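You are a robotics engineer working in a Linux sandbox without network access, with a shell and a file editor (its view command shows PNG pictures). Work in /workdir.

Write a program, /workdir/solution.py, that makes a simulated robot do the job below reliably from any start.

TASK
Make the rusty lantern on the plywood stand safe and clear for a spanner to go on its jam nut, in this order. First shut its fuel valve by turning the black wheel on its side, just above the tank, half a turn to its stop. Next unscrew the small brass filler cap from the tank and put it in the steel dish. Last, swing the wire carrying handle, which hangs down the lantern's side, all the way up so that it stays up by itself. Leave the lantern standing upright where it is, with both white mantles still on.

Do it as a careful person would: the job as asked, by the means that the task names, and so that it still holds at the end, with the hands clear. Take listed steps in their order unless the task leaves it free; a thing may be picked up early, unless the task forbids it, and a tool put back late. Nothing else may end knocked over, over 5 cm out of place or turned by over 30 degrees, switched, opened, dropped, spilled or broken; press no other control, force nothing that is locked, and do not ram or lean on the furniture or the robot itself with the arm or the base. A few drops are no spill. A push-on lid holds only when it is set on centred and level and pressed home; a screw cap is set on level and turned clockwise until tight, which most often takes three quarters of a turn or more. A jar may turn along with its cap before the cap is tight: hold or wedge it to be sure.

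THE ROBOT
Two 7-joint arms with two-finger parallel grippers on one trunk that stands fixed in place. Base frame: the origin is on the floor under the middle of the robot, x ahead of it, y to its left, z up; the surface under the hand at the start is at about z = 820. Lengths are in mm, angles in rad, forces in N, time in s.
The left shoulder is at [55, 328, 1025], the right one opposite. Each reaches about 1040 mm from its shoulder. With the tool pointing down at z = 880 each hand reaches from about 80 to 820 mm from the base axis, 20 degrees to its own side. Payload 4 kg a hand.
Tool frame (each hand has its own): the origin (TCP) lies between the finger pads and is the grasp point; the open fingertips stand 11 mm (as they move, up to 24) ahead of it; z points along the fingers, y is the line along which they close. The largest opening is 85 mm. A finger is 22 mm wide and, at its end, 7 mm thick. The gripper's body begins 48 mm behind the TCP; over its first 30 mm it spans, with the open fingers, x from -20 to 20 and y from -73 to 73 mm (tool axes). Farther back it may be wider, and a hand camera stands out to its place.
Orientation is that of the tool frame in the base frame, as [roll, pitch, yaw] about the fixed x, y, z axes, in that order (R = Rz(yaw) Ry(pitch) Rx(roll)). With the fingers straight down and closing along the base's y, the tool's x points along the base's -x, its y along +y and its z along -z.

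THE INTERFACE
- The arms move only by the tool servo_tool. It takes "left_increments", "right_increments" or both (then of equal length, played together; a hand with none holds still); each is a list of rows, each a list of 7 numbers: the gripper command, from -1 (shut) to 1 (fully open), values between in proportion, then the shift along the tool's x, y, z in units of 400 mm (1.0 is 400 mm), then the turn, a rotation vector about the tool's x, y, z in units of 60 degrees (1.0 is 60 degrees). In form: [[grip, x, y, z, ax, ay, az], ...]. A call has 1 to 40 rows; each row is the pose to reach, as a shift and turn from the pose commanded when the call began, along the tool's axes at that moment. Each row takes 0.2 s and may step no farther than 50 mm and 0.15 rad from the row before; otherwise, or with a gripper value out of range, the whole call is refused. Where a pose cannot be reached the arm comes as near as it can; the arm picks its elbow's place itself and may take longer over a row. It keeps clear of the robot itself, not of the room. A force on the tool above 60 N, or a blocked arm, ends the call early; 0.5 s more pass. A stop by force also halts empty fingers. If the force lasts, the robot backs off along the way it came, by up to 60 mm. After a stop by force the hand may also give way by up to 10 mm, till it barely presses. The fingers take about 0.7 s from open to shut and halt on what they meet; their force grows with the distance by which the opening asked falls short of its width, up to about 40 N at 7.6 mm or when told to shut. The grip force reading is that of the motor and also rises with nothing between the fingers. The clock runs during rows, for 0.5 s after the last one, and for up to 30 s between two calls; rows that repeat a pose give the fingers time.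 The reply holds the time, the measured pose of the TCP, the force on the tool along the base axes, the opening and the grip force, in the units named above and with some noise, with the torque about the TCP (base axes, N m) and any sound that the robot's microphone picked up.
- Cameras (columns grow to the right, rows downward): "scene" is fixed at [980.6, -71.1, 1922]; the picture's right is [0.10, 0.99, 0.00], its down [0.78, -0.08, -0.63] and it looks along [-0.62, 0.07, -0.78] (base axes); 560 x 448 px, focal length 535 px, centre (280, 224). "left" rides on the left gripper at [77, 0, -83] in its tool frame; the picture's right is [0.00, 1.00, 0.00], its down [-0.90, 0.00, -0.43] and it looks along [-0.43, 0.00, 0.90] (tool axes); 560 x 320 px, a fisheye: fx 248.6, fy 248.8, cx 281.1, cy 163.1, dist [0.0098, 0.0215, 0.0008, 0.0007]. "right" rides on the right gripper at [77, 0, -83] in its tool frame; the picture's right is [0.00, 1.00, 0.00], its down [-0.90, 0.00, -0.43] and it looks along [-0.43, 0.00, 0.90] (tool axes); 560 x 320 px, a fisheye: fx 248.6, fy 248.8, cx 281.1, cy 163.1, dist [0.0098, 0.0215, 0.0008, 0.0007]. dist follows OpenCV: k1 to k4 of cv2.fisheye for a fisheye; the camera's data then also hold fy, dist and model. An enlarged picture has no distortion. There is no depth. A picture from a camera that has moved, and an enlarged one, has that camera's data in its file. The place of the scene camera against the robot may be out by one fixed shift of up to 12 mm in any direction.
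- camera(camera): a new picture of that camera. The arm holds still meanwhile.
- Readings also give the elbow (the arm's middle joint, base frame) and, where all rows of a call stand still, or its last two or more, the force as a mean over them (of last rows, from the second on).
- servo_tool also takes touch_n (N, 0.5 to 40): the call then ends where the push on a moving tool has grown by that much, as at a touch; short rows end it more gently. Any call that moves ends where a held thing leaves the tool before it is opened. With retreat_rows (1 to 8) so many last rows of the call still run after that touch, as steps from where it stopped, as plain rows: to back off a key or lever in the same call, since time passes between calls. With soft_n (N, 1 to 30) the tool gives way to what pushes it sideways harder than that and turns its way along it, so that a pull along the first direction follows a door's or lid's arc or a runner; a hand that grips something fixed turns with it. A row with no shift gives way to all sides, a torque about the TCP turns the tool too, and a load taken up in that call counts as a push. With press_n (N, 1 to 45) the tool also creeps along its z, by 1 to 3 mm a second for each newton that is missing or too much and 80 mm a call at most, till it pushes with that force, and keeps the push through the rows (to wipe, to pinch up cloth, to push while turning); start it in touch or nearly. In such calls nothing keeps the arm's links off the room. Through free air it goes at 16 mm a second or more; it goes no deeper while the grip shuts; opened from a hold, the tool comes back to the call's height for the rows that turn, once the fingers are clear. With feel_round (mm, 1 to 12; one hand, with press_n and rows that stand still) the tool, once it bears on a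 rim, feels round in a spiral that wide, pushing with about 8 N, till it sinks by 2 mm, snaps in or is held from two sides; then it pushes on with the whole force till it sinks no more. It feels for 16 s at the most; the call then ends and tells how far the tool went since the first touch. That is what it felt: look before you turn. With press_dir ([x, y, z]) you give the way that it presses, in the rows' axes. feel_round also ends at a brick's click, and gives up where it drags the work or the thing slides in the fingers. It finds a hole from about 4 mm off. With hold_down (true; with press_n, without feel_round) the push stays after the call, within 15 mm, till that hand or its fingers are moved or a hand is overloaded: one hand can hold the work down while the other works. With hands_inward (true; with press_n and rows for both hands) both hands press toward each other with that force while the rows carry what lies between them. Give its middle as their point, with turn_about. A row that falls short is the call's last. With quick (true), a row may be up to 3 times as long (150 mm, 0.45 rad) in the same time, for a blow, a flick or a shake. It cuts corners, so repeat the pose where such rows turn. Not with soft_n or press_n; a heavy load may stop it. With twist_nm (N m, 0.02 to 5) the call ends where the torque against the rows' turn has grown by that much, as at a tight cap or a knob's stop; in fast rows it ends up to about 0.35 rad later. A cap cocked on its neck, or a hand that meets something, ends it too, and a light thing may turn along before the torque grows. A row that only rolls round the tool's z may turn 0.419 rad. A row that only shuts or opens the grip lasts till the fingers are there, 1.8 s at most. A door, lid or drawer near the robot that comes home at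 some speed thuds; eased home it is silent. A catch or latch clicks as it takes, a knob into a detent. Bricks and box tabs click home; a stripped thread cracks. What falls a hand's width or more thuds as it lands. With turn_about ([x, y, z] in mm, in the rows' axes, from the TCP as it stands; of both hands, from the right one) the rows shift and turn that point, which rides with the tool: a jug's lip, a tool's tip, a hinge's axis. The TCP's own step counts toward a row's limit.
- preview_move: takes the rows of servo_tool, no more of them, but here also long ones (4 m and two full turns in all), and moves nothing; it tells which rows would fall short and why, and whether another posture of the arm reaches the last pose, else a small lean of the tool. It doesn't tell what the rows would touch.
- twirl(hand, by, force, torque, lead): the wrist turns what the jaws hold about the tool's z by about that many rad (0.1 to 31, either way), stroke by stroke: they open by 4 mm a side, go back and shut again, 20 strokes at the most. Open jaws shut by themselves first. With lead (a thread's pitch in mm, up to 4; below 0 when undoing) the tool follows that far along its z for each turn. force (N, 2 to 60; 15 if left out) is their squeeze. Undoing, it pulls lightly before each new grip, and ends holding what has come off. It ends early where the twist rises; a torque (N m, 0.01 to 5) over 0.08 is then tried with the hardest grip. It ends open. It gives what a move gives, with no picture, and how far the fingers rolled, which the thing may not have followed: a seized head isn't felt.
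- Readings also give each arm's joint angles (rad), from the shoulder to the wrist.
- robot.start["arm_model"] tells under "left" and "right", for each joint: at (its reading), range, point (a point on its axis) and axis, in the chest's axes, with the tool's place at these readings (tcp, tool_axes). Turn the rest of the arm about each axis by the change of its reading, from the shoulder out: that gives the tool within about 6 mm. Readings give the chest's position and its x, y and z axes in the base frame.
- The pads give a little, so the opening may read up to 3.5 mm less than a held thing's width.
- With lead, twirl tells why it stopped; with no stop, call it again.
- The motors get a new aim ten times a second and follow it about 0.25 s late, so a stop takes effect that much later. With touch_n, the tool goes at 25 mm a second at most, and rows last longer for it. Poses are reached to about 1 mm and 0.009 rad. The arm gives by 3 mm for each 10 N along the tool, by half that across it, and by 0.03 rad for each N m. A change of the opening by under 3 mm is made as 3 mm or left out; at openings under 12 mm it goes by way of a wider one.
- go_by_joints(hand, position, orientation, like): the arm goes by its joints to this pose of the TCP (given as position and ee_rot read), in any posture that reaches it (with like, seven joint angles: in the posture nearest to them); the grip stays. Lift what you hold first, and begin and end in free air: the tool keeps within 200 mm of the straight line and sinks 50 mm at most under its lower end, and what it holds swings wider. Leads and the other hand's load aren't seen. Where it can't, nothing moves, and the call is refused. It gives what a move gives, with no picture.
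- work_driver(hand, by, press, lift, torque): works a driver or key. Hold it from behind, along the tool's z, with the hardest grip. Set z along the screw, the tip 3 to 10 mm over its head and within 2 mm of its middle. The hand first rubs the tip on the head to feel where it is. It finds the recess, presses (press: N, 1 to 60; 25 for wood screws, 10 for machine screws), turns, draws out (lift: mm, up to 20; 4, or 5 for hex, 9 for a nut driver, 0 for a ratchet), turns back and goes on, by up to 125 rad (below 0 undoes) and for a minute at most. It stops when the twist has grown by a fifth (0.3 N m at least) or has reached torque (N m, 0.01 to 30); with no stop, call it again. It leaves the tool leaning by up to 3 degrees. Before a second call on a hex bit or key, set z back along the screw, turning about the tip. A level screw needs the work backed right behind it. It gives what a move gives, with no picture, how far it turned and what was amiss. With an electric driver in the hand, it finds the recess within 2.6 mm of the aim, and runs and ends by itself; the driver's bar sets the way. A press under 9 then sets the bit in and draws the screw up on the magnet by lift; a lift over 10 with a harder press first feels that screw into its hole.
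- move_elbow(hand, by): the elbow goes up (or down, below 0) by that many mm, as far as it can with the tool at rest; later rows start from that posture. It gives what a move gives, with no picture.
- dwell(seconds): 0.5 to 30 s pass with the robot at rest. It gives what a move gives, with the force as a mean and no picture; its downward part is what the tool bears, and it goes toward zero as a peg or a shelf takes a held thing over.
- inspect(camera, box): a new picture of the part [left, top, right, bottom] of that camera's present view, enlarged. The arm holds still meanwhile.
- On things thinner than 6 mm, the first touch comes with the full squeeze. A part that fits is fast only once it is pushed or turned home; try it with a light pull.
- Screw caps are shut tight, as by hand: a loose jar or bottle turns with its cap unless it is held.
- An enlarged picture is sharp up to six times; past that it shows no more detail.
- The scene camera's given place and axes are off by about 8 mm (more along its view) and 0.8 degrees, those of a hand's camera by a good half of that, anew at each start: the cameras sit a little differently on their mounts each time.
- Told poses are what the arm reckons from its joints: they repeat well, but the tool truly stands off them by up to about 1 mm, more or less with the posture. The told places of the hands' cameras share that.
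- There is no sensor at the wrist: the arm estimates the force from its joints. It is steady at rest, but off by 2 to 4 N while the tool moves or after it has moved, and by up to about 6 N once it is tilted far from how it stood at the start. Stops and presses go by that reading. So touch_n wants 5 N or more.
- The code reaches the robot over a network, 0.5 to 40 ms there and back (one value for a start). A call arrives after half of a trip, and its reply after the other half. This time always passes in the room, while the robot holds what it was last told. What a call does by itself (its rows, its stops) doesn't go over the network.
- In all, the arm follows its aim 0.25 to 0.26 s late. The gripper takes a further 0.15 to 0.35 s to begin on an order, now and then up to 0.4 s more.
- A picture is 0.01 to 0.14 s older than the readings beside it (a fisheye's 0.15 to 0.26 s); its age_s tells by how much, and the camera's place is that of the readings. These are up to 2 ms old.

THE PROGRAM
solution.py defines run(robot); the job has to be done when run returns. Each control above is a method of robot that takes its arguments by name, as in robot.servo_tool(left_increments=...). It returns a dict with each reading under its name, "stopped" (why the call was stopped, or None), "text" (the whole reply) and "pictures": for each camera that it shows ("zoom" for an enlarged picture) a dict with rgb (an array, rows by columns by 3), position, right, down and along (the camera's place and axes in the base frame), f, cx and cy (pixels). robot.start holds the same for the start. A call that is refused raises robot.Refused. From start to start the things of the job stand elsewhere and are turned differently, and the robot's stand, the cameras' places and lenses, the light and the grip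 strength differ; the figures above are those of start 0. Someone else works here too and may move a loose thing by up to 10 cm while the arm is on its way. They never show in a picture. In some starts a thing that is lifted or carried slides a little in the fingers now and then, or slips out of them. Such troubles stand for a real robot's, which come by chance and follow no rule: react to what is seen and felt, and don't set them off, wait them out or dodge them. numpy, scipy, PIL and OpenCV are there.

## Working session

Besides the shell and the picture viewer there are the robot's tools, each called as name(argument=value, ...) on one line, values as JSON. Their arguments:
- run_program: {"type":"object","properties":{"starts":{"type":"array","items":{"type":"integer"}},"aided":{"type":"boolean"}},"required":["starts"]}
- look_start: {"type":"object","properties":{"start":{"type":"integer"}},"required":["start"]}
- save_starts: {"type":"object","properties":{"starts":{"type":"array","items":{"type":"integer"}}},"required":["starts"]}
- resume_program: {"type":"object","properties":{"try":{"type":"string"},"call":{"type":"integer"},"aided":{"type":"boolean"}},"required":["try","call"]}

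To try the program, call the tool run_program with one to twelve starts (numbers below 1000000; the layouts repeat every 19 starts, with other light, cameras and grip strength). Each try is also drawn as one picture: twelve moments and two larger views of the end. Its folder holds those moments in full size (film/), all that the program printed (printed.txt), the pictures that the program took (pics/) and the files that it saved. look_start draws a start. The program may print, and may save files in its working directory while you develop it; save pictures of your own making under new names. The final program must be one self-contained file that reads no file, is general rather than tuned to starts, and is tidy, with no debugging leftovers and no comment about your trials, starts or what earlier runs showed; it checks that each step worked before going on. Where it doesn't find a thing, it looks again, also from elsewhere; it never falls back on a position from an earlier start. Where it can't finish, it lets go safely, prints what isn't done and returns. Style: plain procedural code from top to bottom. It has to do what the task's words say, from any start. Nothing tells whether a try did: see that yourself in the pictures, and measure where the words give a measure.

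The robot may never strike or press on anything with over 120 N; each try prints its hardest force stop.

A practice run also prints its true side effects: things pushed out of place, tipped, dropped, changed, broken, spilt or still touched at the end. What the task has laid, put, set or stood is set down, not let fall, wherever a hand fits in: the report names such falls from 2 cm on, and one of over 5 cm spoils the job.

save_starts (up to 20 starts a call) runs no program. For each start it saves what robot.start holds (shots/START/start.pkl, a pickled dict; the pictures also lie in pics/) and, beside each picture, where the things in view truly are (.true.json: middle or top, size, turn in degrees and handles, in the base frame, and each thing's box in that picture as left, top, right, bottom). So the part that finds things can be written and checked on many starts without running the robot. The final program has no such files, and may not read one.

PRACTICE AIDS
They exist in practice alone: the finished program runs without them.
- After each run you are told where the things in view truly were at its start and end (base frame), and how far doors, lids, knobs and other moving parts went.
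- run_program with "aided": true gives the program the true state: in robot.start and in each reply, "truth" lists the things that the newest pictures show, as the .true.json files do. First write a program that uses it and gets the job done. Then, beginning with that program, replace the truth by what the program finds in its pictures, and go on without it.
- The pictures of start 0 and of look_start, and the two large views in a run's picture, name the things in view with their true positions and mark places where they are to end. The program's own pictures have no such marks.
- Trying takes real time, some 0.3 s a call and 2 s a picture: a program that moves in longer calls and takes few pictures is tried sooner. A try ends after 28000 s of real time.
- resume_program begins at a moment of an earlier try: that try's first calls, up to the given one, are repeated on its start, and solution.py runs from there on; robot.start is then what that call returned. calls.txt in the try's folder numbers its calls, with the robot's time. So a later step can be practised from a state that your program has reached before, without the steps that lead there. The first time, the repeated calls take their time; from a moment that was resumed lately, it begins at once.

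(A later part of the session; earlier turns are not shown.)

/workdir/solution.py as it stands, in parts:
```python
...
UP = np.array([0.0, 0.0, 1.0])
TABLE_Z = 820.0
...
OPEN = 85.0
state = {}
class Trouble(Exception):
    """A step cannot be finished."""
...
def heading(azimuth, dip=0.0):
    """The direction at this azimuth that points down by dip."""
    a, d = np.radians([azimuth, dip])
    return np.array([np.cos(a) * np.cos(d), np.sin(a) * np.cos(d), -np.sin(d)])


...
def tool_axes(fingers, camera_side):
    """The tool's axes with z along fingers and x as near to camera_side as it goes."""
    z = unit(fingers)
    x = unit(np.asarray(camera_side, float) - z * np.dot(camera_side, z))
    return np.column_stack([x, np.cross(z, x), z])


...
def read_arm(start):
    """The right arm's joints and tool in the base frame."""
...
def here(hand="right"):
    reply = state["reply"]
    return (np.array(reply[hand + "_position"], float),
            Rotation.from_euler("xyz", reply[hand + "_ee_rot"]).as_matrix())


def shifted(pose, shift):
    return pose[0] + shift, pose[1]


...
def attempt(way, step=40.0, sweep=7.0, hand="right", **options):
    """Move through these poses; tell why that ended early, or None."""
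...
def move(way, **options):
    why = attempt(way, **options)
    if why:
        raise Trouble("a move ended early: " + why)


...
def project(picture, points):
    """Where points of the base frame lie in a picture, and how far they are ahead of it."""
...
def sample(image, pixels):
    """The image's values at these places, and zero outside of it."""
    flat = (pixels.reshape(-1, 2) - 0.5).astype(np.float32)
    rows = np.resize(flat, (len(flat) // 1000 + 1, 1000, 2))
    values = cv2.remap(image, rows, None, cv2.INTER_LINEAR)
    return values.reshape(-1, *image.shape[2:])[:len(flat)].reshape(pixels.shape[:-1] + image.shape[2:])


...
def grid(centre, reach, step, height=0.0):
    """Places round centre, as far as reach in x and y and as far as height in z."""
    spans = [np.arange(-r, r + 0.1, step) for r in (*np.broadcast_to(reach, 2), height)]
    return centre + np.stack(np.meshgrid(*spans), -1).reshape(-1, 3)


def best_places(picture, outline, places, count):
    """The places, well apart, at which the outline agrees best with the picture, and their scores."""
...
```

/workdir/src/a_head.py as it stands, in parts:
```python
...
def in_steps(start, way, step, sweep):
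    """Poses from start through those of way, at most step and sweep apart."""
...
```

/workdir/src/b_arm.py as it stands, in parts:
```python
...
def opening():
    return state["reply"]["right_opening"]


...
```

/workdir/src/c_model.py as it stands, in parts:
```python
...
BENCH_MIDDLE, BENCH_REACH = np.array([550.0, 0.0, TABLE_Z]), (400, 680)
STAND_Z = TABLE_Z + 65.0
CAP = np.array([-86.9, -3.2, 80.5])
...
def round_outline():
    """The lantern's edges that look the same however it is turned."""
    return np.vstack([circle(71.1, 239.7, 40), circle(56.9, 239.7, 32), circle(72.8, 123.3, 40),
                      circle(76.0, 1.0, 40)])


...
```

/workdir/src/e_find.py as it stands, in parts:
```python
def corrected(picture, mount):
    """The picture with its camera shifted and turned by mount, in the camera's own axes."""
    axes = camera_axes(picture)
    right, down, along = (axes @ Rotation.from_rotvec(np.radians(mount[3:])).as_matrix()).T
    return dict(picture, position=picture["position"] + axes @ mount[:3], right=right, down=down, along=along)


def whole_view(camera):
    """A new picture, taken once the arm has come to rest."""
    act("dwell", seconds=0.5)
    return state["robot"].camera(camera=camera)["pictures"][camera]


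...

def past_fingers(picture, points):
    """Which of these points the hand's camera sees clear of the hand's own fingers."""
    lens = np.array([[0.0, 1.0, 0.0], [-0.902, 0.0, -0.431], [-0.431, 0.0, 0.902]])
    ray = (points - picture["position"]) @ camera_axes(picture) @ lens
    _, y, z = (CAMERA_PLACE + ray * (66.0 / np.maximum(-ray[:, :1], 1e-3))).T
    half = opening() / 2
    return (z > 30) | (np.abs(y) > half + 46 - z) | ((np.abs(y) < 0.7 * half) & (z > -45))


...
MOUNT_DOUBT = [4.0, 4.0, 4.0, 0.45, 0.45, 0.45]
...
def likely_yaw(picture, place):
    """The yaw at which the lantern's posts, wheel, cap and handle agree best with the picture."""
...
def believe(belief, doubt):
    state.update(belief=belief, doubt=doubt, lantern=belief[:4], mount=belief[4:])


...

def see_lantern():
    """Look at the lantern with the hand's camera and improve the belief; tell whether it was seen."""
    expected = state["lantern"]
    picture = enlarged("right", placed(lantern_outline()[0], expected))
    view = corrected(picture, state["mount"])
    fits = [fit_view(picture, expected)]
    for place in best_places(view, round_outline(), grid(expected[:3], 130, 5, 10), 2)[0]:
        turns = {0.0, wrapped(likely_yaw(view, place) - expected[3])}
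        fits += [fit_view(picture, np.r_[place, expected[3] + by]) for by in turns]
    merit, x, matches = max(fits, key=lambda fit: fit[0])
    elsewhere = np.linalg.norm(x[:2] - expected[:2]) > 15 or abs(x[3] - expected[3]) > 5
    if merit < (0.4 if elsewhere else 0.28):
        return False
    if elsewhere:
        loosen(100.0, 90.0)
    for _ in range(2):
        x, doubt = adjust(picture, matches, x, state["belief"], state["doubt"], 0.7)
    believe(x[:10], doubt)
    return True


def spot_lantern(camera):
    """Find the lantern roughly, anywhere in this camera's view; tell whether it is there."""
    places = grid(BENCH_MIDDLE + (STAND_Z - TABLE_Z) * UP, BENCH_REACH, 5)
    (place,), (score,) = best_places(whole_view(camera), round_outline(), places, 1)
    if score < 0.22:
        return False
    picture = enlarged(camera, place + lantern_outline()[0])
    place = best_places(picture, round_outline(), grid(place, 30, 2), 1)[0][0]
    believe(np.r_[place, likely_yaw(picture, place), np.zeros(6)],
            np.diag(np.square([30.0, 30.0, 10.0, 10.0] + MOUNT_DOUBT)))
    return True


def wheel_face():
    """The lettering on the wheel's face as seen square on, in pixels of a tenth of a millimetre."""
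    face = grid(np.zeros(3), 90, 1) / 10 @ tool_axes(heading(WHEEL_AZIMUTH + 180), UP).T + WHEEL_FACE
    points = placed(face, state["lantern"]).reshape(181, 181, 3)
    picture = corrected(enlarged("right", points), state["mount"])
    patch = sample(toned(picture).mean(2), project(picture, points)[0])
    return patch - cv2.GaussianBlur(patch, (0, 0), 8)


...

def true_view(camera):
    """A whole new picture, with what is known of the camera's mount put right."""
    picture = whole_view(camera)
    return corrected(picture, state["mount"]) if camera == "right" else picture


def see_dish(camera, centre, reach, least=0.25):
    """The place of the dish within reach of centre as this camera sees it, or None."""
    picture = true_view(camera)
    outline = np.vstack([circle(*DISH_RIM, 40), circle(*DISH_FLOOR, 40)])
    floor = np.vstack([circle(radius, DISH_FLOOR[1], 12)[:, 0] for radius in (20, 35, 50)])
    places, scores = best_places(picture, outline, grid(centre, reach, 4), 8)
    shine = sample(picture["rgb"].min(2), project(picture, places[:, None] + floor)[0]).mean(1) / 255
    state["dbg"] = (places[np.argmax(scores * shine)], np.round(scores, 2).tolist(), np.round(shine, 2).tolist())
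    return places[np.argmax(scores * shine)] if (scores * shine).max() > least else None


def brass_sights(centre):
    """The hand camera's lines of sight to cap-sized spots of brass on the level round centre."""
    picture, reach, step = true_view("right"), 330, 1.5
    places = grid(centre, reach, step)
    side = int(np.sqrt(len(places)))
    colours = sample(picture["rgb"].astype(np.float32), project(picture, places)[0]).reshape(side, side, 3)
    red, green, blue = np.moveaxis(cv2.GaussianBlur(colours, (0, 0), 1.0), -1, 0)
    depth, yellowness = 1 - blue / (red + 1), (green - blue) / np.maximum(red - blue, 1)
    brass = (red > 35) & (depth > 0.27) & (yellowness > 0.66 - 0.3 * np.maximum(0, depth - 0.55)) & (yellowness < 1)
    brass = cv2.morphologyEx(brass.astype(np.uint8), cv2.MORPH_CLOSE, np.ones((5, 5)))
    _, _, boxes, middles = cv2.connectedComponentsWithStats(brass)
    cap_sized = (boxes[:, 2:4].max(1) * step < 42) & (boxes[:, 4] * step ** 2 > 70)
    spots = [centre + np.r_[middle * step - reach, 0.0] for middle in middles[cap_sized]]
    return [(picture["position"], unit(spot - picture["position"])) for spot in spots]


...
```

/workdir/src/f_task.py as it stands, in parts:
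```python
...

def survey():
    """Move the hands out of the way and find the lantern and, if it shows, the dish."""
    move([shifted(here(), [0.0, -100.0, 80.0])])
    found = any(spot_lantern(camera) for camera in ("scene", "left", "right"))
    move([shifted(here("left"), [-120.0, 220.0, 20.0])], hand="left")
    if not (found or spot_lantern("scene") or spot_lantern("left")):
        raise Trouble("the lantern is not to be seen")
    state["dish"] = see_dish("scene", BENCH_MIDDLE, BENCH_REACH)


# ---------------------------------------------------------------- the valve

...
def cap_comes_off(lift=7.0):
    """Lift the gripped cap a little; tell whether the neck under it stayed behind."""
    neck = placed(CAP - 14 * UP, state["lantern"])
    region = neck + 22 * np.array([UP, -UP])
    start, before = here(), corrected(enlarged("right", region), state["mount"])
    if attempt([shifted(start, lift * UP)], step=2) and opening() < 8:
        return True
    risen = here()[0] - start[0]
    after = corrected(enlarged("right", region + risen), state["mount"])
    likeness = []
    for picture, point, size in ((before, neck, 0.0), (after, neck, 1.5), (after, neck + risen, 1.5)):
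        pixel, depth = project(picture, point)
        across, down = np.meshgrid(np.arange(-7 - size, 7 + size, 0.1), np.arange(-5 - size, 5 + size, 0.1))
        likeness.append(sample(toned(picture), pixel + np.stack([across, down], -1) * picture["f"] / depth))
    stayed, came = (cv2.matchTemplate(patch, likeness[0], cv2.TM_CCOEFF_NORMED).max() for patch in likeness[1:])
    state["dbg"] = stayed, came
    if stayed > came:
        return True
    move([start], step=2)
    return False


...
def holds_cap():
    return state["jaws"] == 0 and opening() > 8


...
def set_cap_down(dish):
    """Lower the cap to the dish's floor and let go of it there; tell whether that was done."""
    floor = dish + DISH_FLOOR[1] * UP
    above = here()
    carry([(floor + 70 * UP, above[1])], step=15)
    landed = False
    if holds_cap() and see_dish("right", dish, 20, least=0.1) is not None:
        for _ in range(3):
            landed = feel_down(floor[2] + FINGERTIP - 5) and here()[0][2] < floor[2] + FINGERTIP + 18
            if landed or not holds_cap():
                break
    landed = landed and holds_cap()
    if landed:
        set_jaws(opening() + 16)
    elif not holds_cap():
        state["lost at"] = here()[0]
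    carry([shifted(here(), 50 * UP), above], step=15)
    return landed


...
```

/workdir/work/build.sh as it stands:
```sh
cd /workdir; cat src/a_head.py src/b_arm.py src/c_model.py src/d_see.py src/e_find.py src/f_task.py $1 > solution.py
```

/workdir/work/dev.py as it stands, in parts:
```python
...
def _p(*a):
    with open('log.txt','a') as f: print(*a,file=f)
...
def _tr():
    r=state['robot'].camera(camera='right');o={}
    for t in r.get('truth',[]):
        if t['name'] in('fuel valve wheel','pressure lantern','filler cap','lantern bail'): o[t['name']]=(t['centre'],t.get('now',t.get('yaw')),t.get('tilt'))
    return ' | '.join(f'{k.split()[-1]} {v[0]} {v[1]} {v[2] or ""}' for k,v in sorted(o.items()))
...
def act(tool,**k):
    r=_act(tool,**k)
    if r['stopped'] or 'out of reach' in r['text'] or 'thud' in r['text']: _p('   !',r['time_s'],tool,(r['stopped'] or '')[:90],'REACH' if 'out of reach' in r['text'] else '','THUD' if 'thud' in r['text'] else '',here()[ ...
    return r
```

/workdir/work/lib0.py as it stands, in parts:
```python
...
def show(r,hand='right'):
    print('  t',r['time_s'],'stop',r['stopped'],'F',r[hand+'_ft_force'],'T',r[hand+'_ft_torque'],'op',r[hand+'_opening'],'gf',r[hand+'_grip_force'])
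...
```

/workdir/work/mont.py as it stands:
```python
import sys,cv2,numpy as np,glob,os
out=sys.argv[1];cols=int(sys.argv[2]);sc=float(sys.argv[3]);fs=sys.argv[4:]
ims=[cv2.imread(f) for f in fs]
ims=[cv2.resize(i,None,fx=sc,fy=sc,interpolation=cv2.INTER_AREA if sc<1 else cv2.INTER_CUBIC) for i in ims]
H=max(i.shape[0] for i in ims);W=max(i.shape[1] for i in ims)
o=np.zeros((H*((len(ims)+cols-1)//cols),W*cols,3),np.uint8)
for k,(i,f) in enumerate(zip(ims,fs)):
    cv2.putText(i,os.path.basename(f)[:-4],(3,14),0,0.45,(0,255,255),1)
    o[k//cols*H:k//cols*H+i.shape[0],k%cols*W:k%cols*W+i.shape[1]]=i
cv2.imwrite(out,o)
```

```bash
cd /workdir && python3 - <<'E'
p='src/e_find.py'; s=open(p).read()
a=s.index('def whole_view'); b=s.index('def past_fingers')
s=s[:a]+'''def whole_view(camera="right"):
    """A new picture, taken once the arm has come to rest."""
    act("dwell", seconds=0.5)
    picture = state["robot"].camera(camera=camera)["pictures"][camera]
    return corrected(picture, state["mount"]) if camera == "right" else picture


def enlarged(points):
    """A new, enlarged picture of the part of the hand's view that holds these points."""
    whole = whole_view()
    size = np.array(whole["rgb"].shape[1::-1])
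    pixels = np.clip(project(whole, points.reshape(-1, 3))[0], 0, size)
    side = int(np.clip(np.ptp(pixels, axis=0).max() + 20, 90, size.min()))
    left, top = np.clip((pixels.min(0) + pixels.max(0) - side) / 2, 0, size - side).astype(int).tolist()
    return state["robot"].inspect(camera="right", box=[left, top, left + side, top + side])["pictures"]["zoom"]


'''+s[b:]
s=s.replace('enlarged("right", ','enlarged(')
a=s.index('def spot_lantern'); b=s.index('def wheel_face')
s=s[:a]+'''def spot_lantern():
    """Find the lantern anywhere in the hand's view; tell whether it is there."""
    picture = whole_view()
    places = grid(BENCH_MIDDLE + (STAND_Z - TABLE_Z) * UP, BENCH_REACH, 5)
    for place in best_places(picture, round_outline(), places, 3)[0]:
        believe(np.r_[place, likely_yaw(picture, place), state["mount"]],
                block_diag(np.diag(np.square([30.0, 30.0, 10.0, 10.0])), state["doubt"][4:, 4:]))
        if see_lantern(least=0.35):
            return True
    return False


'''+s[b:]
s=s.replace('def see_lantern():','def see_lantern(least=0.28):').replace('(0.4 if elsewhere else 0.28)','(0.4 if elsewhere else least)')
a=s.index('def true_view'); b=s.index('def see_dish')
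s=s[:a]+s[b:]
s=s.replace('true_view(camera)','whole_view(camera)').replace('true_view("right")','whole_view()')
s=s.replace('def see_dish(camera, centre, reach, least=0.25):','def see_dish(camera, centre, reach, least=0.3):')
s=s.replace('''    state["dbg"] = (places[np.argmax(scores * shine)], np.round(scores, 2).tolist(), np.round(shine, 2).tolist())
    return places[np.argmax(scores * shine)] if (scores * shine).max() > least else None''','''    state["dbg"] = (None, np.round(scores, 2).tolist(), np.round(shine, 2).tolist())
    scores = scores * np.sqrt(shine)
    return places[np.argmax(scores)] if scores.max() > least else None''')
s=s.replace('''def brass_sights(centre):''','''def balanced(picture):
    """The picture's colours without the cast that its grey parts show."""
    rgb = picture["rgb"].astype(np.float32)
    low, high = rgb.min(2), rgb.max(2)
    cast = rgb[(low > 25) & (low > 0.7 * high) & (high < 245)].sum(0) + 1
    return rgb * cast.mean() / cast


def brass_sights(centre):''')
s=s.replace('sample(picture["rgb"].astype(np.float32), project(picture, places)[0])','sample(balanced(picture), project(picture, places)[0])')
s=s.replace('(depth > 0.27) & (yellowness > 0.66 - 0.3 * np.maximum(0, depth - 0.55)) & (yellowness < 1)','(depth > 0.22) & (yellowness > 0.63) & (yellowness < 1.1)')
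open(p,'w').write(s)

p='src/f_task.py'; s=open(p).read()
s=s.replace('enlarged("right", ','enlarged(')
a=s.index('def survey'); b=s.index('# ---------------------------------------------------------------- the valve')
s=s[:a]+'''def search():
    """Turn the hand's camera over the bench, from one place after another, until it sees the lantern."""
    for y, azimuth in ((-200, 40), (-200, -20), (-60, 20), (-400, 30)):
        attempt([(np.array([380.0, y, 1270.0]), tool_axes(heading(azimuth, 55), -UP))])
        if spot_lantern():
            return
    raise Trouble("the lantern is not to be seen")


def survey():
    """Park the left hand and find the lantern and, if it shows, the dish."""
    move([shifted(here("left"), [-120.0, 220.0, 20.0])], hand="left")
    believe(np.zeros(10), np.diag(np.square([1000.0, 1000.0, 1000.0, 180.0] + MOUNT_DOUBT)))
    search()
    state["dish"] = see_dish("scene", NEAR_MIDDLE, NEAR_REACH)


'''+s[b:]
s=s.replace('state["dish"] = see_dish("scene", BENCH_MIDDLE, BENCH_REACH)','state["dish"] = see_dish("scene", NEAR_MIDDLE, NEAR_REACH)')
s=s.replace('least=0.1)','least=0.14)')
open(p,'w').write(s)
p='src/c_model.py'; s=open(p).read()
s=s.replace('STAND_Z =','NEAR_MIDDLE, NEAR_REACH = np.array([400.0, -150.0, TABLE_Z]), (260, 500)\nSTAND_Z =',1)
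open(p,'w').write(s)
E
cat > work/dev_survey.py <<'E'

def run(robot):
    state.update(robot=robot, reply=robot.start, arm=read_arm(robot.start), jaws=OPEN)
    survey()
    for y, azimuth in ((-200, -20), (-60, 20), (-400, 30)):
        print(attempt([(np.array([380.0, y, 1270.0]), tool_axes(heading(azimuth, 55), -UP))]), end=' ')
        spot_lantern()
    print(open('log.txt').read())
E
cat work/dev.py work/dev_survey.py > /tmp/d.py; sh work/build.sh /tmp/d.py; python3 -c "
import solution as S, numpy as np
print(S.tool_axes(S.heading(40,55),-S.UP))"
```

```text
[[-0.6 -0.6  0.4]
 [-0.5  0.8  0.4]
 [-0.6  0.  -0.8]]
```

run_program(starts=[1016,6,1018], aided=true)

```text
start 1016: the program ran to its end; ended at 41 s after 30 calls; force stops 0; side effects: none; picture: runs/023_start1016/film.png
truly, at the start (base frame, mm): fuel valve wheel middle [654.0, 124.0, 989.0], turned to 180.0 degrees (shut 0.0, open 180.0); pressure lantern middle [640.0, 200.0, 1052.0], turned -90.0 degrees; parts dish top [323.0, -84.0, 834.0], turned -144.0 degrees; lantern bail middle [670.0, 158.0, 1003.0], turned to -0.0 degrees (shut 0.0, open 160.0); filler cap middle [563.0, 197.0, 968.0], turned -90.0 degrees; lantern mantle middle [651.0, 224.0, 1089.0], turned -90.0 degrees; looped generator tube middle [630.0, 196.0, 1069.0], turned -90.0 degrees; lantern mantle middle [651.0, 181.0, 1088.0], turned -90.0 degrees; generator jam nut middle [642.0, 194.0, 1023.0], turned to 0.0 degrees (shut 0.0, open 1440.0); pump plunger middle [530.0, -200.0, 830.0], slid to 0.0 (shut 0.0, open 90.0); wire brush middle [450.0, -520.0, 840.0], turned -82.0 degrees; lighter trigger middle [574.0, -209.0, 829.0], slid to -0.0 (shut 0.0, open 9.0); steel parts dish middle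 [323.0, -84.0, 841.0], turned -144.0 degrees; brass hand pump middle [530.0, -130.0, 830.0], turned 90.0 degrees; long gas lighter middle [586.0, -233.0, 829.0], turned -90.0 degrees; plywood work stand middle [650.0, 181.0, 852.0], turned -84.0 degrees
truly, at the end (base frame, mm): fuel valve wheel middle [654.0, 124.0, 989.0], turned to 180.0 degrees (shut 0.0, open 180.0); pressure lantern middle [640.0, 200.0, 1052.0], turned -90.0 degrees; parts dish top [323.0, -84.0, 834.0], turned -144.0 degrees; lantern bail middle [670.0, 158.0, 1003.0], turned to -0.0 degrees (shut 0.0, open 160.0)
truly, parts that move: fuel valve wheel turns from 0 (shut) to 180 (open) degrees: 180 at the start, 180 to 180 on the way, 180 at the end; lantern bail turns from 0 (shut) to 160 (open) degrees: -0 at the start, -0 to -0 on the way, -0 at the end; generator jam nut turns from 0 (shut) to 1440 (open) degrees: 0 at the start, 0 to 0 on the way, 0 at the end; pump plunger slides from 0 (shut) to 90 (open) mm: 0 at the start, 0 to 0 on the way, 0 at the end; lighter trigger slides from 0 (shut) to 9 (open) mm: -0 at the start, -0 to -0 on the way, -0 at the end; right mantle holder turns from 0 (shut) to 8 (open) degrees: -0 at the start, -0 to -0 on the way, -0 at the end; left mantle holder turns from 0 (shut) to 8 (open) degrees: 0 at the start, 0 to 0 on the way, 0 at the end
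None None None 9 see_lantern -> True [0.28, 0.54, 0.54, 0.27] [645.9 191.  893.7  -0.1] m [ 0.  -1.2  0.7] 
9 spot_lantern -> True [645.9 191.  893.7  -0.1] 
12 see_dish -> [316. -66. 820.] ([0.58, 0.35, 0.29], [0.47, 0.28, 0.36]) 
20 see_lantern -> False [0.21, 0.21, 0.21, 0.18, 0.19] [ 795. -590.  885.   20.] m [ 0.  -1.2  0.7] 
23 see_lantern -> True [0.49, 0.49, 0.49, 0.38, 0.37] [643.4 196.7 892.5  -0.1] m [ 0.2 -2.   1.2] 
23 spot_lantern -> True [643.4 196.7 892.5  -0.1] 
32 see_lantern -> True [0.53, 0.52, 0.2, 0.22] [644.8 194.  890.5  -0.1] m [ 0.2 -2.4  1.7] 
32 spot_lantern -> True [644.8 194.  890.5  -0.1] 
41 see_lantern -> True [0.26, 0.26, 0.55, 0.17, 0.46] [645.9 189.  890.4  -0.3] m [ 0.3 -2.9  2. ] 
41 spot_lantern -> True [645.9 189.  890.4  -0.3]

start 6: the program ran to its end; ended at 38 s after 27 calls; force stops 0; side effects: none; picture: runs/023_start6/film.png
truly, at the start (base frame, mm): fuel valve wheel middle [604.0, 124.0, 989.0], turned to 180.0 degrees (shut 0.0, open 180.0); pressure lantern middle [590.0, 200.0, 1052.0], turned -90.0 degrees; parts dish top [243.0, -79.0, 834.0], turned 46.0 degrees; lantern bail middle [620.0, 158.0, 1003.0], turned to -0.0 degrees (shut 0.0, open 160.0); filler cap middle [513.0, 197.0, 968.0], turned -90.0 degrees; lantern mantle middle [601.0, 224.0, 1089.0], turned -90.0 degrees; looped generator tube middle [580.0, 196.0, 1069.0], turned -90.0 degrees; lantern mantle middle [601.0, 181.0, 1088.0], turned -90.0 degrees; generator jam nut middle [592.0, 194.0, 1023.0], turned to 0.0 degrees (shut 0.0, open 1440.0); pump plunger middle [480.0, -200.0, 830.0], slid to 0.0 (shut 0.0, open 90.0); lighter trigger middle [524.0, -209.0, 829.0], slid to -0.0 (shut 0.0, open 9.0); wire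 brush middle [400.0, -520.0, 840.0], turned -82.0 degrees; long gas lighter middle [536.0, -233.0, 829.0], turned -90.0 degrees; brass hand pump middle [480.0, -130.0, 830.0], turned 90.0 degrees; plywood work stand middle [600.0, 181.0, 852.0], turned -84.0 degrees; hard foam pad middle [630.0, 422.0, 840.0], turned -90.0 degrees
truly, at the end (base frame, mm): fuel valve wheel middle [604.0, 124.0, 989.0], turned to 180.0 degrees (shut 0.0, open 180.0); pressure lantern middle [590.0, 200.0, 1052.0], turned -90.0 degrees; parts dish top [243.0, -79.0, 834.0], turned 46.0 degrees; lantern bail middle [620.0, 158.0, 1003.0], turned to -0.0 degrees (shut 0.0, open 160.0)
truly, parts that move: fuel valve wheel turns from 0 (shut) to 180 (open) degrees: 180 at the start, 180 to 180 on the way, 180 at the end; lantern bail turns from 0 (shut) to 160 (open) degrees: -0 at the start, -0 to -0 on the way, -0 at the end; generator jam nut turns from 0 (shut) to 1440 (open) degrees: 0 at the start, 0 to 0 on the way, 0 at the end; pump plunger slides from 0 (shut) to 90 (open) mm: 0 at the start, 0 to 0 on the way, 0 at the end; lighter trigger slides from 0 (shut) to 9 (open) mm: -0 at the start, -0 to -0 on the way, -0 at the end; right mantle holder turns from 0 (shut) to 8 (open) degrees: -0 at the start, -0 to -0 on the way, -0 at the end; left mantle holder turns from 0 (shut) to 8 (open) degrees: 0 at the start, 0 to 0 on the way, 0 at the end
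None None None 9 see_lantern -> True [0.44, 0.44, 0.52, 0.3, 0.33] [605.  195.9 884.6   0.1] m [-0.   0.1 -0. ] 
9 spot_lantern -> True [605.  195.9 884.6   0.1] 
12 see_dish -> [252. -78. 820.] ([0.71, 0.33, 0.3], [0.75, 0.41, 0.58]) 
20 see_lantern -> True [0.48, 0.48, 0.48, 0.48] [604.4 190.4 886.7  -0.3] m [ 0.1 -0.1  0.1] 
20 spot_lantern -> True [604.4 190.4 886.7  -0.3] 
29 see_lantern -> True [0.5, 0.5, 0.5, 0.5] [605.1 195.  885.4  -0.5] m [ 0.1 -0.2  0.2] 
29 spot_lantern -> True [605.1 195.  885.4  -0.5] 
38 see_lantern -> True [0.3, 0.3, 0.52, 0.25, 0.52] [605.5 191.8 884.7   0.2] m [ 0.1 -0.1  0.2] 
38 spot_lantern -> True [605.5 191.8 884.7   0.2]

start 1018: the program ran to its end; ended at 38 s after 27 calls; force stops 0; side effects: none; picture: runs/023_start1018/film.png
truly, at the start (base frame, mm): fuel valve wheel middle [704.0, 124.0, 989.0], turned to 180.0 degrees (shut 0.0, open 180.0); pressure lantern middle [690.0, 200.0, 1052.0], turned -90.0 degrees; parts dish top [424.0, -256.0, 834.0], turned -177.0 degrees; lantern bail middle [720.0, 158.0, 1003.0], turned to -0.0 degrees (shut 0.0, open 160.0); steel parts dish middle [424.0, -256.0, 841.0], turned -177.0 degrees; filler cap middle [613.0, 197.0, 968.0], turned -90.0 degrees; looped generator tube middle [680.0, 196.0, 1069.0], turned -90.0 degrees; lantern mantle middle [701.0, 224.0, 1089.0], turned -90.0 degrees; right mantle holder middle [701.0, 179.0, 1112.0], turned to -0.0 degrees (shut 0.0, open 8.0); lantern mantle middle [701.0, 181.0, 1088.0], turned -90.0 degrees; generator jam nut middle [692.0, 194.0, 1023.0], turned to 0.0 degrees (shut 0.0, open 1440.0); wire brush middle [500.0, -520.0, 840.0], turned -82.0 degrees; pump plunger middle [580.0, -200.0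, 830.0], slid to 0.0 (shut 0.0, open 90.0); lighter trigger middle [624.0, -209.0, 829.0], slid to -0.0 (shut 0.0, open 9.0); brass hand pump middle [580.0, -130.0, 830.0], turned 90.0 degrees; long gas lighter middle [636.0, -233.0, 829.0], turned -90.0 degrees
truly, at the end (base frame, mm): fuel valve wheel middle [704.0, 124.0, 989.0], turned to 180.0 degrees (shut 0.0, open 180.0); pressure lantern middle [690.0, 200.0, 1052.0], turned -90.0 degrees; parts dish top [424.0, -256.0, 834.0], turned -177.0 degrees; lantern bail middle [720.0, 158.0, 1003.0], turned to -0.0 degrees (shut 0.0, open 160.0)
truly, parts that move: fuel valve wheel turns from 0 (shut) to 180 (open) degrees: 180 at the start, 180 to 180 on the way, 180 at the end; lantern bail turns from 0 (shut) to 160 (open) degrees: -0 at the start, -0 to -0 on the way, -0 at the end; right mantle holder turns from 0 (shut) to 8 (open) degrees: -0 at the start, -0 to -0 on the way, -0 at the end; generator jam nut turns from 0 (shut) to 1440 (open) degrees: 0 at the start, 0 to 0 on the way, 0 at the end; pump plunger slides from 0 (shut) to 90 (open) mm: 0 at the start, 0 to 0 on the way, 0 at the end; lighter trigger slides from 0 (shut) to 9 (open) mm: -0 at the start, -0 to -0 on the way, -0 at the end
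None None None 9 see_lantern -> True [0.52, 0.52, 0.34] [690.4 192.6 888.9   0.2] m [ 0.  -0.5  0.3] 
9 spot_lantern -> True [690.4 192.6 888.9   0.2] 
12 see_dish -> [ 420. -274.  820.] ([0.73, 0.4, 0.28], [0.61, 0.49, 0.42]) 
20 see_lantern -> True [0.5, 0.5, 0.5, 0.5, 0.5] [690.2 199.  888.3  -0.1] m [ 0.1 -0.9  0.6] 
20 spot_lantern -> True [690.2 199.  888.3  -0.1] 
29 see_lantern -> True [0.46, 0.47, 0.48, 0.47, 0.48] [690.1 196.  887.9   0.2] m [ 0.1 -1.2  0.7] 
29 spot_lantern -> True [690.1 196.  887.9   0.2] 
38 see_lantern -> True [0.52, 0.52, 0.52, 0.52, 0.52] [688.8 190.9 887.4  -0.1] m [ 0.2 -1.3  0.9] 
38 spot_lantern -> True [688.8 190.9 887.4  -0.1]
```

```bash
cd /workdir && cat > work/dev_drop.py <<'E'

_DROP={}
_attempt=attempt
def attempt(way, **k):
    if _DROP.get('left') is not None and holds_cap() and 'touch_n' not in k:
        p0=here(); poses=in_steps(p0,way,k.get('step',40.0),7.0); last=p0[0]
        for n,(p,R) in enumerate(poses):
            _DROP['left']-=np.linalg.norm(p-last); last=p
            if _DROP['left']<=0:
                _DROP['left']=None
                _attempt(poses[:n+1],**k)
                act('servo_tool',right_increments=[[-0.2]+[0.0]*6]*3)
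                act('servo_tool',right_increments=[[-1.0]+[0.0]*6]*6)
                _p('DROPPED at',here()[0],opening(),_tr())
                return 'slipped'
    return _attempt(way,**k)
_pc=put_cap_in_dish
def put_cap_in_dish():
    key=(int(round(state['lantern'][0]/50)*50),int(round(state['lantern'][1]/50)*50))
    _DROP['left']=DROPS[key]
    _pc()
    raise Trouble('dev stop')
E
(cat work/dev.py work/dev_drop.py; echo "DROPS={(650,150):14,(650,200):60,(700,200):125,(700,150):260,(600,200):30}") > /tmp/d.py; sh work/build.sh /tmp/d.py; python3 -c "import solution"
```

```text
(no output)
```

run_program(starts=[7,1016,11,14], aided=true)

```text
start 7: the program ran to its end; ended at 260 s after 152 calls; force stops 0; side effects: none; picture: runs/024_start7/film.png
truly, at the start (base frame, mm): fuel valve wheel middle [654.0, 74.0, 989.0], turned to 180.0 degrees (shut 0.0, open 180.0); pressure lantern middle [640.0, 150.0, 1052.0], turned -90.0 degrees; parts dish top [321.0, -47.0, 834.0], turned 90.0 degrees; lantern bail middle [670.0, 108.0, 1003.0], turned to -0.0 degrees (shut 0.0, open 160.0); filler cap middle [563.0, 147.0, 968.0], turned -90.0 degrees; lantern mantle middle [651.0, 174.0, 1089.0], turned -90.0 degrees; looped generator tube middle [630.0, 146.0, 1069.0], turned -90.0 degrees; right mantle holder middle [651.0, 129.0, 1112.0], turned to -0.0 degrees (shut 0.0, open 8.0); generator jam nut middle [642.0, 144.0, 1023.0], turned to 0.0 degrees (shut 0.0, open 1440.0); lantern mantle middle [651.0, 131.0, 1088.0], turned -90.0 degrees; pump plunger middle [530.0, -250.0, 830.0], slid to 0.0 (shut 0.0, open 90.0); lighter trigger middle [574.0, -259.0, 829.0], slid to -0.0 (shut 0.0, open 9.0); brass hand pump middle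 [530.0, -180.0, 830.0], turned 90.0 degrees; long gas lighter middle [586.0, -283.0, 829.0], turned -90.0 degrees; wire brush middle [450.0, -570.0, 840.0], turned -82.0 degrees; hard foam pad middle [680.0, 372.0, 840.0], turned -90.0 degrees
truly, at the end (base frame, mm): fuel valve wheel middle [658.0, 75.0, 989.0], turned to 0.0 degrees (shut 0.0, open 180.0); pressure lantern middle [641.0, 150.0, 1052.0], turned -88.0 degrees; parts dish top [321.0, -47.0, 834.0], turned 90.0 degrees; lantern bail middle [673.0, 110.0, 1003.0], turned to -0.0 degrees (shut 0.0, open 160.0); looped generator tube middle [631.0, 146.0, 1069.0], turned -88.0 degrees; filler cap middle [564.0, 144.0, 971.0], turned 122.0 degrees; lantern mantle middle [653.0, 132.0, 1088.0], turned -88.0 degrees; lantern mantle middle [651.0, 175.0, 1089.0], turned -88.0 degrees; plywood work stand middle [650.0, 131.0, 852.0], turned -84.0 degrees; steel parts dish middle [321.0, -47.0, 841.0], turned 90.0 degrees; five-sixteenths spanner middle [720.0, 54.0, 887.0], turned 18.0 degrees; hood nut middle [731.0, 278.0, 890.0], turned -90.0 degrees
truly, parts that move: fuel valve wheel turns from 0 (shut) to 180 (open) degrees: 180 at the start, -0 to 180 on the way, 0 at the end; lantern bail turns from 0 (shut) to 160 (open) degrees: -0 at the start, -0 to -0 on the way, -0 at the end; right mantle holder turns from 0 (shut) to 8 (open) degrees: -0 at the start, -0 to -0 on the way, 0 at the end; generator jam nut turns from 0 (shut) to 1440 (open) degrees: 0 at the start, 0 to 0 on the way, 0 at the end; pump plunger slides from 0 (shut) to 90 (open) mm: 0 at the start, 0 to 0 on the way, 0 at the end; lighter trigger slides from 0 (shut) to 9 (open) mm: -0 at the start, -0 to -0 on the way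, -0 at the end; left mantle holder turns from 0 (shut) to 8 (open) degrees: 0 at the start, 0 to 0 on the way, 0 at the end; cable tie tail turns from 0 (shut) to -80 (open) degrees: -0 at the start, -0 to -0 on the way, -0 at the end
Not done: put the cap in the dish, raise the handle (the fallen cap is not to be seen).

start 1016: the program ran to its end; ended at 298 s after 175 calls; force stops 0; side effects: none; picture: runs/024_start1016/film.png
truly, at the start (base frame, mm): fuel valve wheel middle [654.0, 124.0, 989.0], turned to 180.0 degrees (shut 0.0, open 180.0); pressure lantern middle [640.0, 200.0, 1052.0], turned -90.0 degrees; parts dish top [323.0, -84.0, 834.0], turned -144.0 degrees; lantern bail middle [670.0, 158.0, 1003.0], turned to -0.0 degrees (shut 0.0, open 160.0); filler cap middle [563.0, 197.0, 968.0], turned -90.0 degrees; lantern mantle middle [651.0, 224.0, 1089.0], turned -90.0 degrees; looped generator tube middle [630.0, 196.0, 1069.0], turned -90.0 degrees; lantern mantle middle [651.0, 181.0, 1088.0], turned -90.0 degrees; generator jam nut middle [642.0, 194.0, 1023.0], turned to 0.0 degrees (shut 0.0, open 1440.0); pump plunger middle [530.0, -200.0, 830.0], slid to 0.0 (shut 0.0, open 90.0); wire brush middle [450.0, -520.0, 840.0], turned -82.0 degrees; lighter trigger middle [574.0, -209.0, 829.0], slid to -0.0 (shut 0.0, open 9.0); steel parts dish middle [323.0, -84.0, 841.0], turned -144.0 degrees; brass hand pump middle [530.0, -130.0, 830.0], turned 90.0 degrees; long gas lighter middle [586.0, -233.0, 829.0], turned -90.0 degrees; plywood work stand middle [650.0, 181.0, 852.0], turned -84.0 degrees
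truly, at the end (base frame, mm): fuel valve wheel middle [657.0, 127.0, 989.0], turned to 0.0 degrees (shut 0.0, open 180.0); pressure lantern middle [638.0, 202.0, 1052.0], turned -86.0 degrees; parts dish top [323.0, -84.0, 834.0], turned -144.0 degrees; lantern bail middle [671.0, 162.0, 1003.0], turned to -0.0 degrees (shut 0.0, open 160.0); filler cap middle [319.0, -93.0, 843.0], turned 147.0 degrees; steel parts dish middle [323.0, -84.0, 841.0], turned -144.0 degrees; brass hand pump middle [530.0, -130.0, 830.0], turned 90.0 degrees; pump plunger middle [530.0, -200.0, 830.0], slid to 0.0 (shut 0.0, open 90.0); lantern mantle middle [650.0, 184.0, 1088.0], turned -86.0 degrees; looped generator tube middle [628.0, 198.0, 1069.0], turned -86.0 degrees
truly, parts that move: fuel valve wheel turns from 0 (shut) to 180 (open) degrees: 180 at the start, -0 to 180 on the way, 0 at the end; lantern bail turns from 0 (shut) to 160 (open) degrees: -0 at the start, -0 to -0 on the way, -0 at the end; generator jam nut turns from 0 (shut) to 1440 (open) degrees: 0 at the start, 0 to 0 on the way, 0 at the end; pump plunger slides from 0 (shut) to 90 (open) mm: 0 at the start, 0 to 0 on the way, 0 at the end; lighter trigger slides from 0 (shut) to 9 (open) mm: -0 at the start, -0 to -0 on the way, -0 at the end; right mantle holder turns from 0 (shut) to 8 (open) degrees: -0 at the start, -0 to -0 on the way, 0 at the end; left mantle holder turns from 0 (shut) to 8 (open) degrees: 0 at the start, 0 to 0 on the way, 0 at the end; cable tie tail turns from 0 (shut) to -80 (open) degrees: -0 at the start, -0 to -0 on the way, -0 at the end
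Not done: put the cap in the dish, raise the handle (dev stop).

start 11: the program ran to its end; ended at 326 s after 193 calls; force stops 0; side effects: lantern/cap tipped; picture: runs/024_start11/film.png
truly, at the start (base frame, mm): fuel valve wheel middle [704.0, 124.0, 989.0], turned to 180.0 degrees (shut 0.0, open 180.0); pressure lantern middle [690.0, 200.0, 1052.0], turned -90.0 degrees; parts dish top [424.0, -256.0, 834.0], turned -177.0 degrees; lantern bail middle [720.0, 158.0, 1003.0], turned to -0.0 degrees (shut 0.0, open 160.0); steel parts dish middle [424.0, -256.0, 841.0], turned -177.0 degrees; filler cap middle [613.0, 197.0, 968.0], turned -90.0 degrees; left mantle holder middle [701.0, 222.0, 1112.0], turned to 0.0 degrees (shut 0.0, open 8.0); looped generator tube middle [680.0, 196.0, 1069.0], turned -90.0 degrees; lantern mantle middle [701.0, 224.0, 1089.0], turned -90.0 degrees; right mantle holder middle [701.0, 179.0, 1112.0], turned to -0.0 degrees (shut 0.0, open 8.0); lantern mantle middle [701.0, 181.0, 1088.0], turned -90.0 degrees; generator jam nut middle [692.0, 194.0, 1023.0], turned to 0.0 degrees (shut 0.0, open 1440.0); wire brush middle [500.0, -520.0, 840.0], turned -82.0 degrees; pump plunger middle [580.0, -200.0, 830.0], slid to 0.0 (shut 0.0, open 90.0); lighter trigger middle [624.0, -209.0, 829.0], slid to -0.0 (shut 0.0, open 9.0); brass hand pump middle [580.0, -130.0, 830.0], turned 90.0 degrees
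truly, at the end (base frame, mm): fuel valve wheel middle [707.0, 127.0, 989.0], turned to 0.0 degrees (shut 0.0, open 180.0); pressure lantern middle [692.0, 203.0, 1052.0], turned -90.0 degrees; parts dish top [424.0, -256.0, 834.0], turned -177.0 degrees; lantern bail middle [722.0, 161.0, 1003.0], turned to -0.0 degrees (shut 0.0, open 160.0); filler cap middle [423.0, -248.0, 843.0], turned 120.0 degrees; steel parts dish middle [424.0, -256.0, 841.0], turned -177.0 degrees; pump plunger middle [580.0, -200.0, 830.0], slid to 0.0 (shut 0.0, open 90.0); brass hand pump middle [580.0, -130.0, 830.0], turned 90.0 degrees; lighter trigger middle [624.0, -209.0, 829.0], slid to -0.0 (shut 0.0, open 9.0); long gas lighter middle [636.0, -233.0, 829.0], turned -90.0 degrees
truly, parts that move: fuel valve wheel turns from 0 (shut) to 180 (open) degrees: 180 at the start, -0 to 180 on the way, 0 at the end; lantern bail turns from 0 (shut) to 160 (open) degrees: -0 at the start, -0 to -0 on the way, -0 at the end; left mantle holder turns from 0 (shut) to 8 (open) degrees: 0 at the start, 0 to 0 on the way, 0 at the end; right mantle holder turns from 0 (shut) to 8 (open) degrees: -0 at the start, -0 to -0 on the way, 0 at the end; generator jam nut turns from 0 (shut) to 1440 (open) degrees: 0 at the start, 0 to 0 on the way, 0 at the end; pump plunger slides from 0 (shut) to 90 (open) mm: 0 at the start, 0 to 0 on the way, 0 at the end; lighter trigger slides from 0 (shut) to 9 (open) mm: -0 at the start, -0 to -0 on the way, -0 at the end; cable tie tail turns from 0 (shut) to -80 (open) degrees: -0 at the start, -0 to -0 on the way, -0 at the end
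Not done: put the cap in the dish, raise the handle (dev stop).

start 14: the program ran to its end; ended at 330 s after 206 calls; force stops 0; side effects: none; picture: runs/024_start14/film.png
truly, at the start (base frame, mm): fuel valve wheel middle [704.0, 74.0, 989.0], turned to 180.0 degrees (shut 0.0, open 180.0); pressure lantern middle [690.0, 150.0, 1052.0], turned -90.0 degrees; parts dish top [421.0, -86.0, 834.0], turned -116.0 degrees; lantern bail middle [720.0, 108.0, 1003.0], turned to -0.0 degrees (shut 0.0, open 160.0); filler cap middle [613.0, 147.0, 968.0], turned -90.0 degrees; left mantle holder middle [701.0, 172.0, 1112.0], turned to 0.0 degrees (shut 0.0, open 8.0); lantern mantle middle [701.0, 174.0, 1089.0], turned -90.0 degrees; looped generator tube middle [680.0, 146.0, 1069.0], turned -90.0 degrees; pump plunger middle [580.0, -250.0, 830.0], slid to 0.0 (shut 0.0, open 90.0); lantern mantle middle [701.0, 131.0, 1088.0], turned -90.0 degrees; steel parts dish middle [421.0, -86.0, 841.0], turned -116.0 degrees; brass hand pump middle [580.0, -180.0, 830.0], turned 90.0 degrees; lighter trigger middle [624.0, -259.0, 829.0], slid to -0.0 (shut 0.0, open 9.0); wire brush middle [500.0, -570.0, 840.0], turned -82.0 degrees; long gas lighter middle [636.0, -283.0, 829.0], turned -90.0 degrees; hard foam pad middle [730.0, 372.0, 840.0], turned -90.0 degrees
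truly, at the end (base frame, mm): fuel valve wheel middle [701.0, 77.0, 989.0], turned to 0.0 degrees (shut 0.0, open 180.0); pressure lantern middle [688.0, 154.0, 1052.0], turned -91.0 degrees; parts dish top [419.0, -84.0, 834.0], turned -118.0 degrees; lantern bail middle [717.0, 111.0, 1003.0], turned to -0.0 degrees (shut 0.0, open 160.0); filler cap middle [418.0, -86.0, 843.0], turned 110.0 degrees; steel parts dish middle [419.0, -84.0, 841.0], turned -118.0 degrees; lantern mantle middle [699.0, 134.0, 1088.0], turned -91.0 degrees; looped generator tube middle [678.0, 150.0, 1069.0], turned -91.0 degrees; lantern mantle middle [700.0, 177.0, 1089.0], turned -91.0 degrees; brass hand pump middle [580.0, -180.0, 830.0], turned 90.0 degrees; pump plunger middle [580.0, -250.0, 830.0], slid to 0.0 (shut 0.0, open 90.0); long gas lighter middle [636.0, -283.0, 829.0], turned -90.0 degrees; lighter trigger middle [624.0, -259.0, 829.0], slid to -0.0 (shut 0.0, open 9.0)
truly, parts that move: fuel valve wheel turns from 0 (shut) to 180 (open) degrees: 180 at the start, -0 to 180 on the way, 0 at the end; lantern bail turns from 0 (shut) to 160 (open) degrees: -0 at the start, -0 to -0 on the way, -0 at the end; left mantle holder turns from 0 (shut) to 8 (open) degrees: 0 at the start, 0 to 0 on the way, 0 at the end; pump plunger slides from 0 (shut) to 90 (open) mm: 0 at the start, 0 to 0 on the way, 0 at the end; lighter trigger slides from 0 (shut) to 9 (open) mm: -0 at the start, -0 to -0 on the way, -0 at the end; right mantle holder turns from 0 (shut) to 8 (open) degrees: -0 at the start, -0 to -0 on the way, 0 at the end; generator jam nut turns from 0 (shut) to 1440 (open) degrees: 0 at the start, 0 to 0 on the way, 0 at the end; cable tie tail turns from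 0 (shut) to -80 (open) degrees: -0 at the start, -0 to -0 on the way, -0 at the end
Not done: put the cap in the dish, raise the handle (dev stop).
```

```bash
cd /workdir && for s in 7 1016 11 14; do echo == $s; sed -n '/cap_comes_off/,$p' runs/024_start$s/log.txt | sed 's/| wheel.*//' | cut -c1-190 | grep -v see_dish; done
```

```text
== 7
229 cap_comes_off -> True (np.float32(0.7250762), np.float32(0.04588876)) cap [564.0, 144.0, 978.0] 125.0  
DROPPED at [ 557.1  138.9 1000.3] 7.2 cap [564.0, 144.0, 971.0] 122.0  
245 brass_sights -> 0  
248 brass_sights -> 0  
251 brass_sights -> 0  
   ! 255.6 servo_tool  REACH  [ 421.6  136.4 1142.6] 85.2
   ! 256.8 servo_tool  REACH  [ 421.8  136.5 1144. ] 85.2
   ! 258.3 servo_tool  REACH  [ 421.3  135.9 1146.1] 85.2
   ! 259.9 servo_tool  REACH  [ 420.4  135.3 1149.4] 85.2
== 1016
232 cap_comes_off -> True (np.float32(0.8071116), np.float32(0.14373292)) cap [563.0, 193.0, 977.0] 124.0  
   ! 236.2 servo_tool   THUD [ 520.8  155.9 1000.9] 34.1
DROPPED at [ 520.8  155.9 1000.9] 0.0 cap [526.0, 160.0, 894.0] 117.0  
247 brass_sights -> 2  
250 brass_sights -> 1  
250 find_cap -> [526.8 160.6 889.2]  cap [526.0, 160.0, 894.0] 117.0  
254 brass_sights -> 1  
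   ! 263.1 servo_tool stopped in row 24 (right hand): the force on the tool changed by as much as was asked; the   [523.1 158.8 909. ] 46.4
263 feel_down -> True op 46.4 F [-0.5, -0.6, 3.2] T [-0.39, 0.37, -0.06] p [523.1 158.8 909. ] cap [526.0, 160.0, 894.0] 117.0  
270 pick_up_cap -> None op 22.0 F [0.2, 0.2, -0.3] T [-0.02, 0.36, -0.05] p [ 431.2  130.2 1019.4] cap [428.0, 126.0, 1002.0] 144.0 25 
   ! 283.8 servo_tool stopped in row 30 (right hand): the force on the tool changed by as much as was asked; the   [324.4 -86.  863.8] 22.0
284 feel_down -> True op 22.0 F [-1.4, -0.3, 1.2] T [-0.13, 0.09, -0.18] p [324.4 -86.  863.8] cap [321.0, -90.0, 847.0] 144.0 25 
292 brass_sights -> 1  
292 cap_lies_in -> True  cap [319.0, -93.0, 843.0] 147.0  
== 11
233 cap_comes_off -> True (np.float32(0.7926846), np.float32(0.22766875)) cap [616.0, 200.0, 977.0] 128.0  
   ! 239.5 servo_tool   THUD [517.1  95.1 999.8] 34.4
DROPPED at [517.1  95.1 999.8] 0.0 cap [477.0, 67.0, 829.0] 121.0 138 
257 brass_sights -> 0  
260 brass_sights -> 0  
263 brass_sights -> 0  
266 brass_sights -> 1  
271 brass_sights -> 0  
275 brass_sights -> 1  
275 find_cap -> [471.3  53.6 844.2]  wheel [707.0, 127.0, 989.0] 0.0  | bail [722.0, 161.0, 1003.0] -0.0  | lantern [692.0, 203.0, 1052.0] -90.0 
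282 brass_sights -> 2  
292 feel_down -> False op 46.4 F [-0.7, -0.2, 3.4] T [-0.07, -0.15, 0.14] p [476.5  61.  847.6] cap [477.0, 67.0, 829.0] 121.0 138 
297 pick_up_cap -> None op 23.9 F [0.2, 0.2, -1.3] T [0.04, -0.03, -0.13] p [472.7  53.1 974.7] cap [472.0, 59.0, 956.0] 121.0 138 
   ! 311.9 servo_tool stopped in row 31 (right hand): the force on the tool changed by as much as was asked; the   [ 423.6 -253.9  862.1] 23.9
312 feel_down -> True op 23.9 F [-0.3, 0.9, 2.5] T [-0.22, -0.13, 0.02] p [ 423.6 -253.9  862.1] cap [423.0, -248.0, 843.0] 121.0 138 
320 brass_sights -> 1  
320 cap_lies_in -> True  cap [423.0, -248.0, 843.0] 120.0 138 
== 14
233 cap_comes_off -> True (np.float32(0.7707757), np.float32(0.15870446)) cap [611.0, 152.0, 978.0] 119.0  
   ! 240.7 servo_tool   THUD [445.6 -39.9 996.4] 33.9
DROPPED at [445.6 -39.9 996.4] 0.0 cap [434.0, -51.0, 843.0] 115.0  
256 brass_sights -> 2  
258 brass_sights -> 2  
258 find_cap -> [435.8 -49.2 834.3]  cap [434.0, -51.0, 843.0] 115.0  
262 brass_sights -> 2  
   ! 270.0 servo_tool stopped in row 21 (right hand): the force on the tool changed by as much as was asked; the   [436.2 -50.8 856. ] 46.5
270 feel_down -> True op 46.5 F [-0.7, -3.9, 2.3] T [0.17, 0.03, 0.2] p [436.2 -50.8 856. ] cap [434.0, -51.0, 843.0] 113.0  
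   ! 273.5 servo_tool stopped in row 2 (right hand): the held thing left the tool; the commanded pose is now the   [437.  -48.9 884.4] 0.0
278 pick_up_cap -> None op 34.8 F [-2.1, -1.7, 1.4] T [0.23, -0.22, -0.12] p [435.2 -50.  963.5] cap [440.0, -56.0, 843.0] 110.0  
282 brass_sights -> 1  
285 brass_sights -> 1  
285 find_cap -> [441.5 -55.7 836.9]  cap [440.0, -56.0, 843.0] 110.0  
288 brass_sights -> 2  
   ! 296.6 servo_tool stopped in row 23 (right hand): the force on the tool changed by as much as was asked; the   [441.  -54.7 855.5] 46.5
297 feel_down -> True op 46.5 F [-1.6, -1.3, 2.2] T [0.05, 0.05, 0.09] p [441.  -54.7 855.5] cap [440.0, -56.0, 843.0] 110.0  
302 pick_up_cap -> None op 22.5 F [-1.4, -0.3, 0.6] T [-0.04, -0.14, -0.14] p [441.6 -56.2 966.8] cap [439.0, -57.0, 952.0] 110.0  
   ! 315.8 servo_tool stopped in row 35 (right hand): the force on the tool changed by as much as was asked; the   [420.5 -85.5 858.3] 22.5
316 feel_down -> True op 22.5 F [-1.0, -1.3, 0.9] T [0.18, -0.07, 0.12] p [420.5 -85.5 858.3] cap [418.0, -86.0, 843.0] 110.0  
324 brass_sights -> 2  
324 cap_lies_in -> True  cap [418.0, -86.0, 843.0] 110.0  
```

```bash
cd /workdir && f=($(ls runs/024_start11/pics/*right.png | tail -17)); python3 work/mont.py /tmp/m.png 3 1.0 ${f[@]:2:9}
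```

```text
(no output)
```

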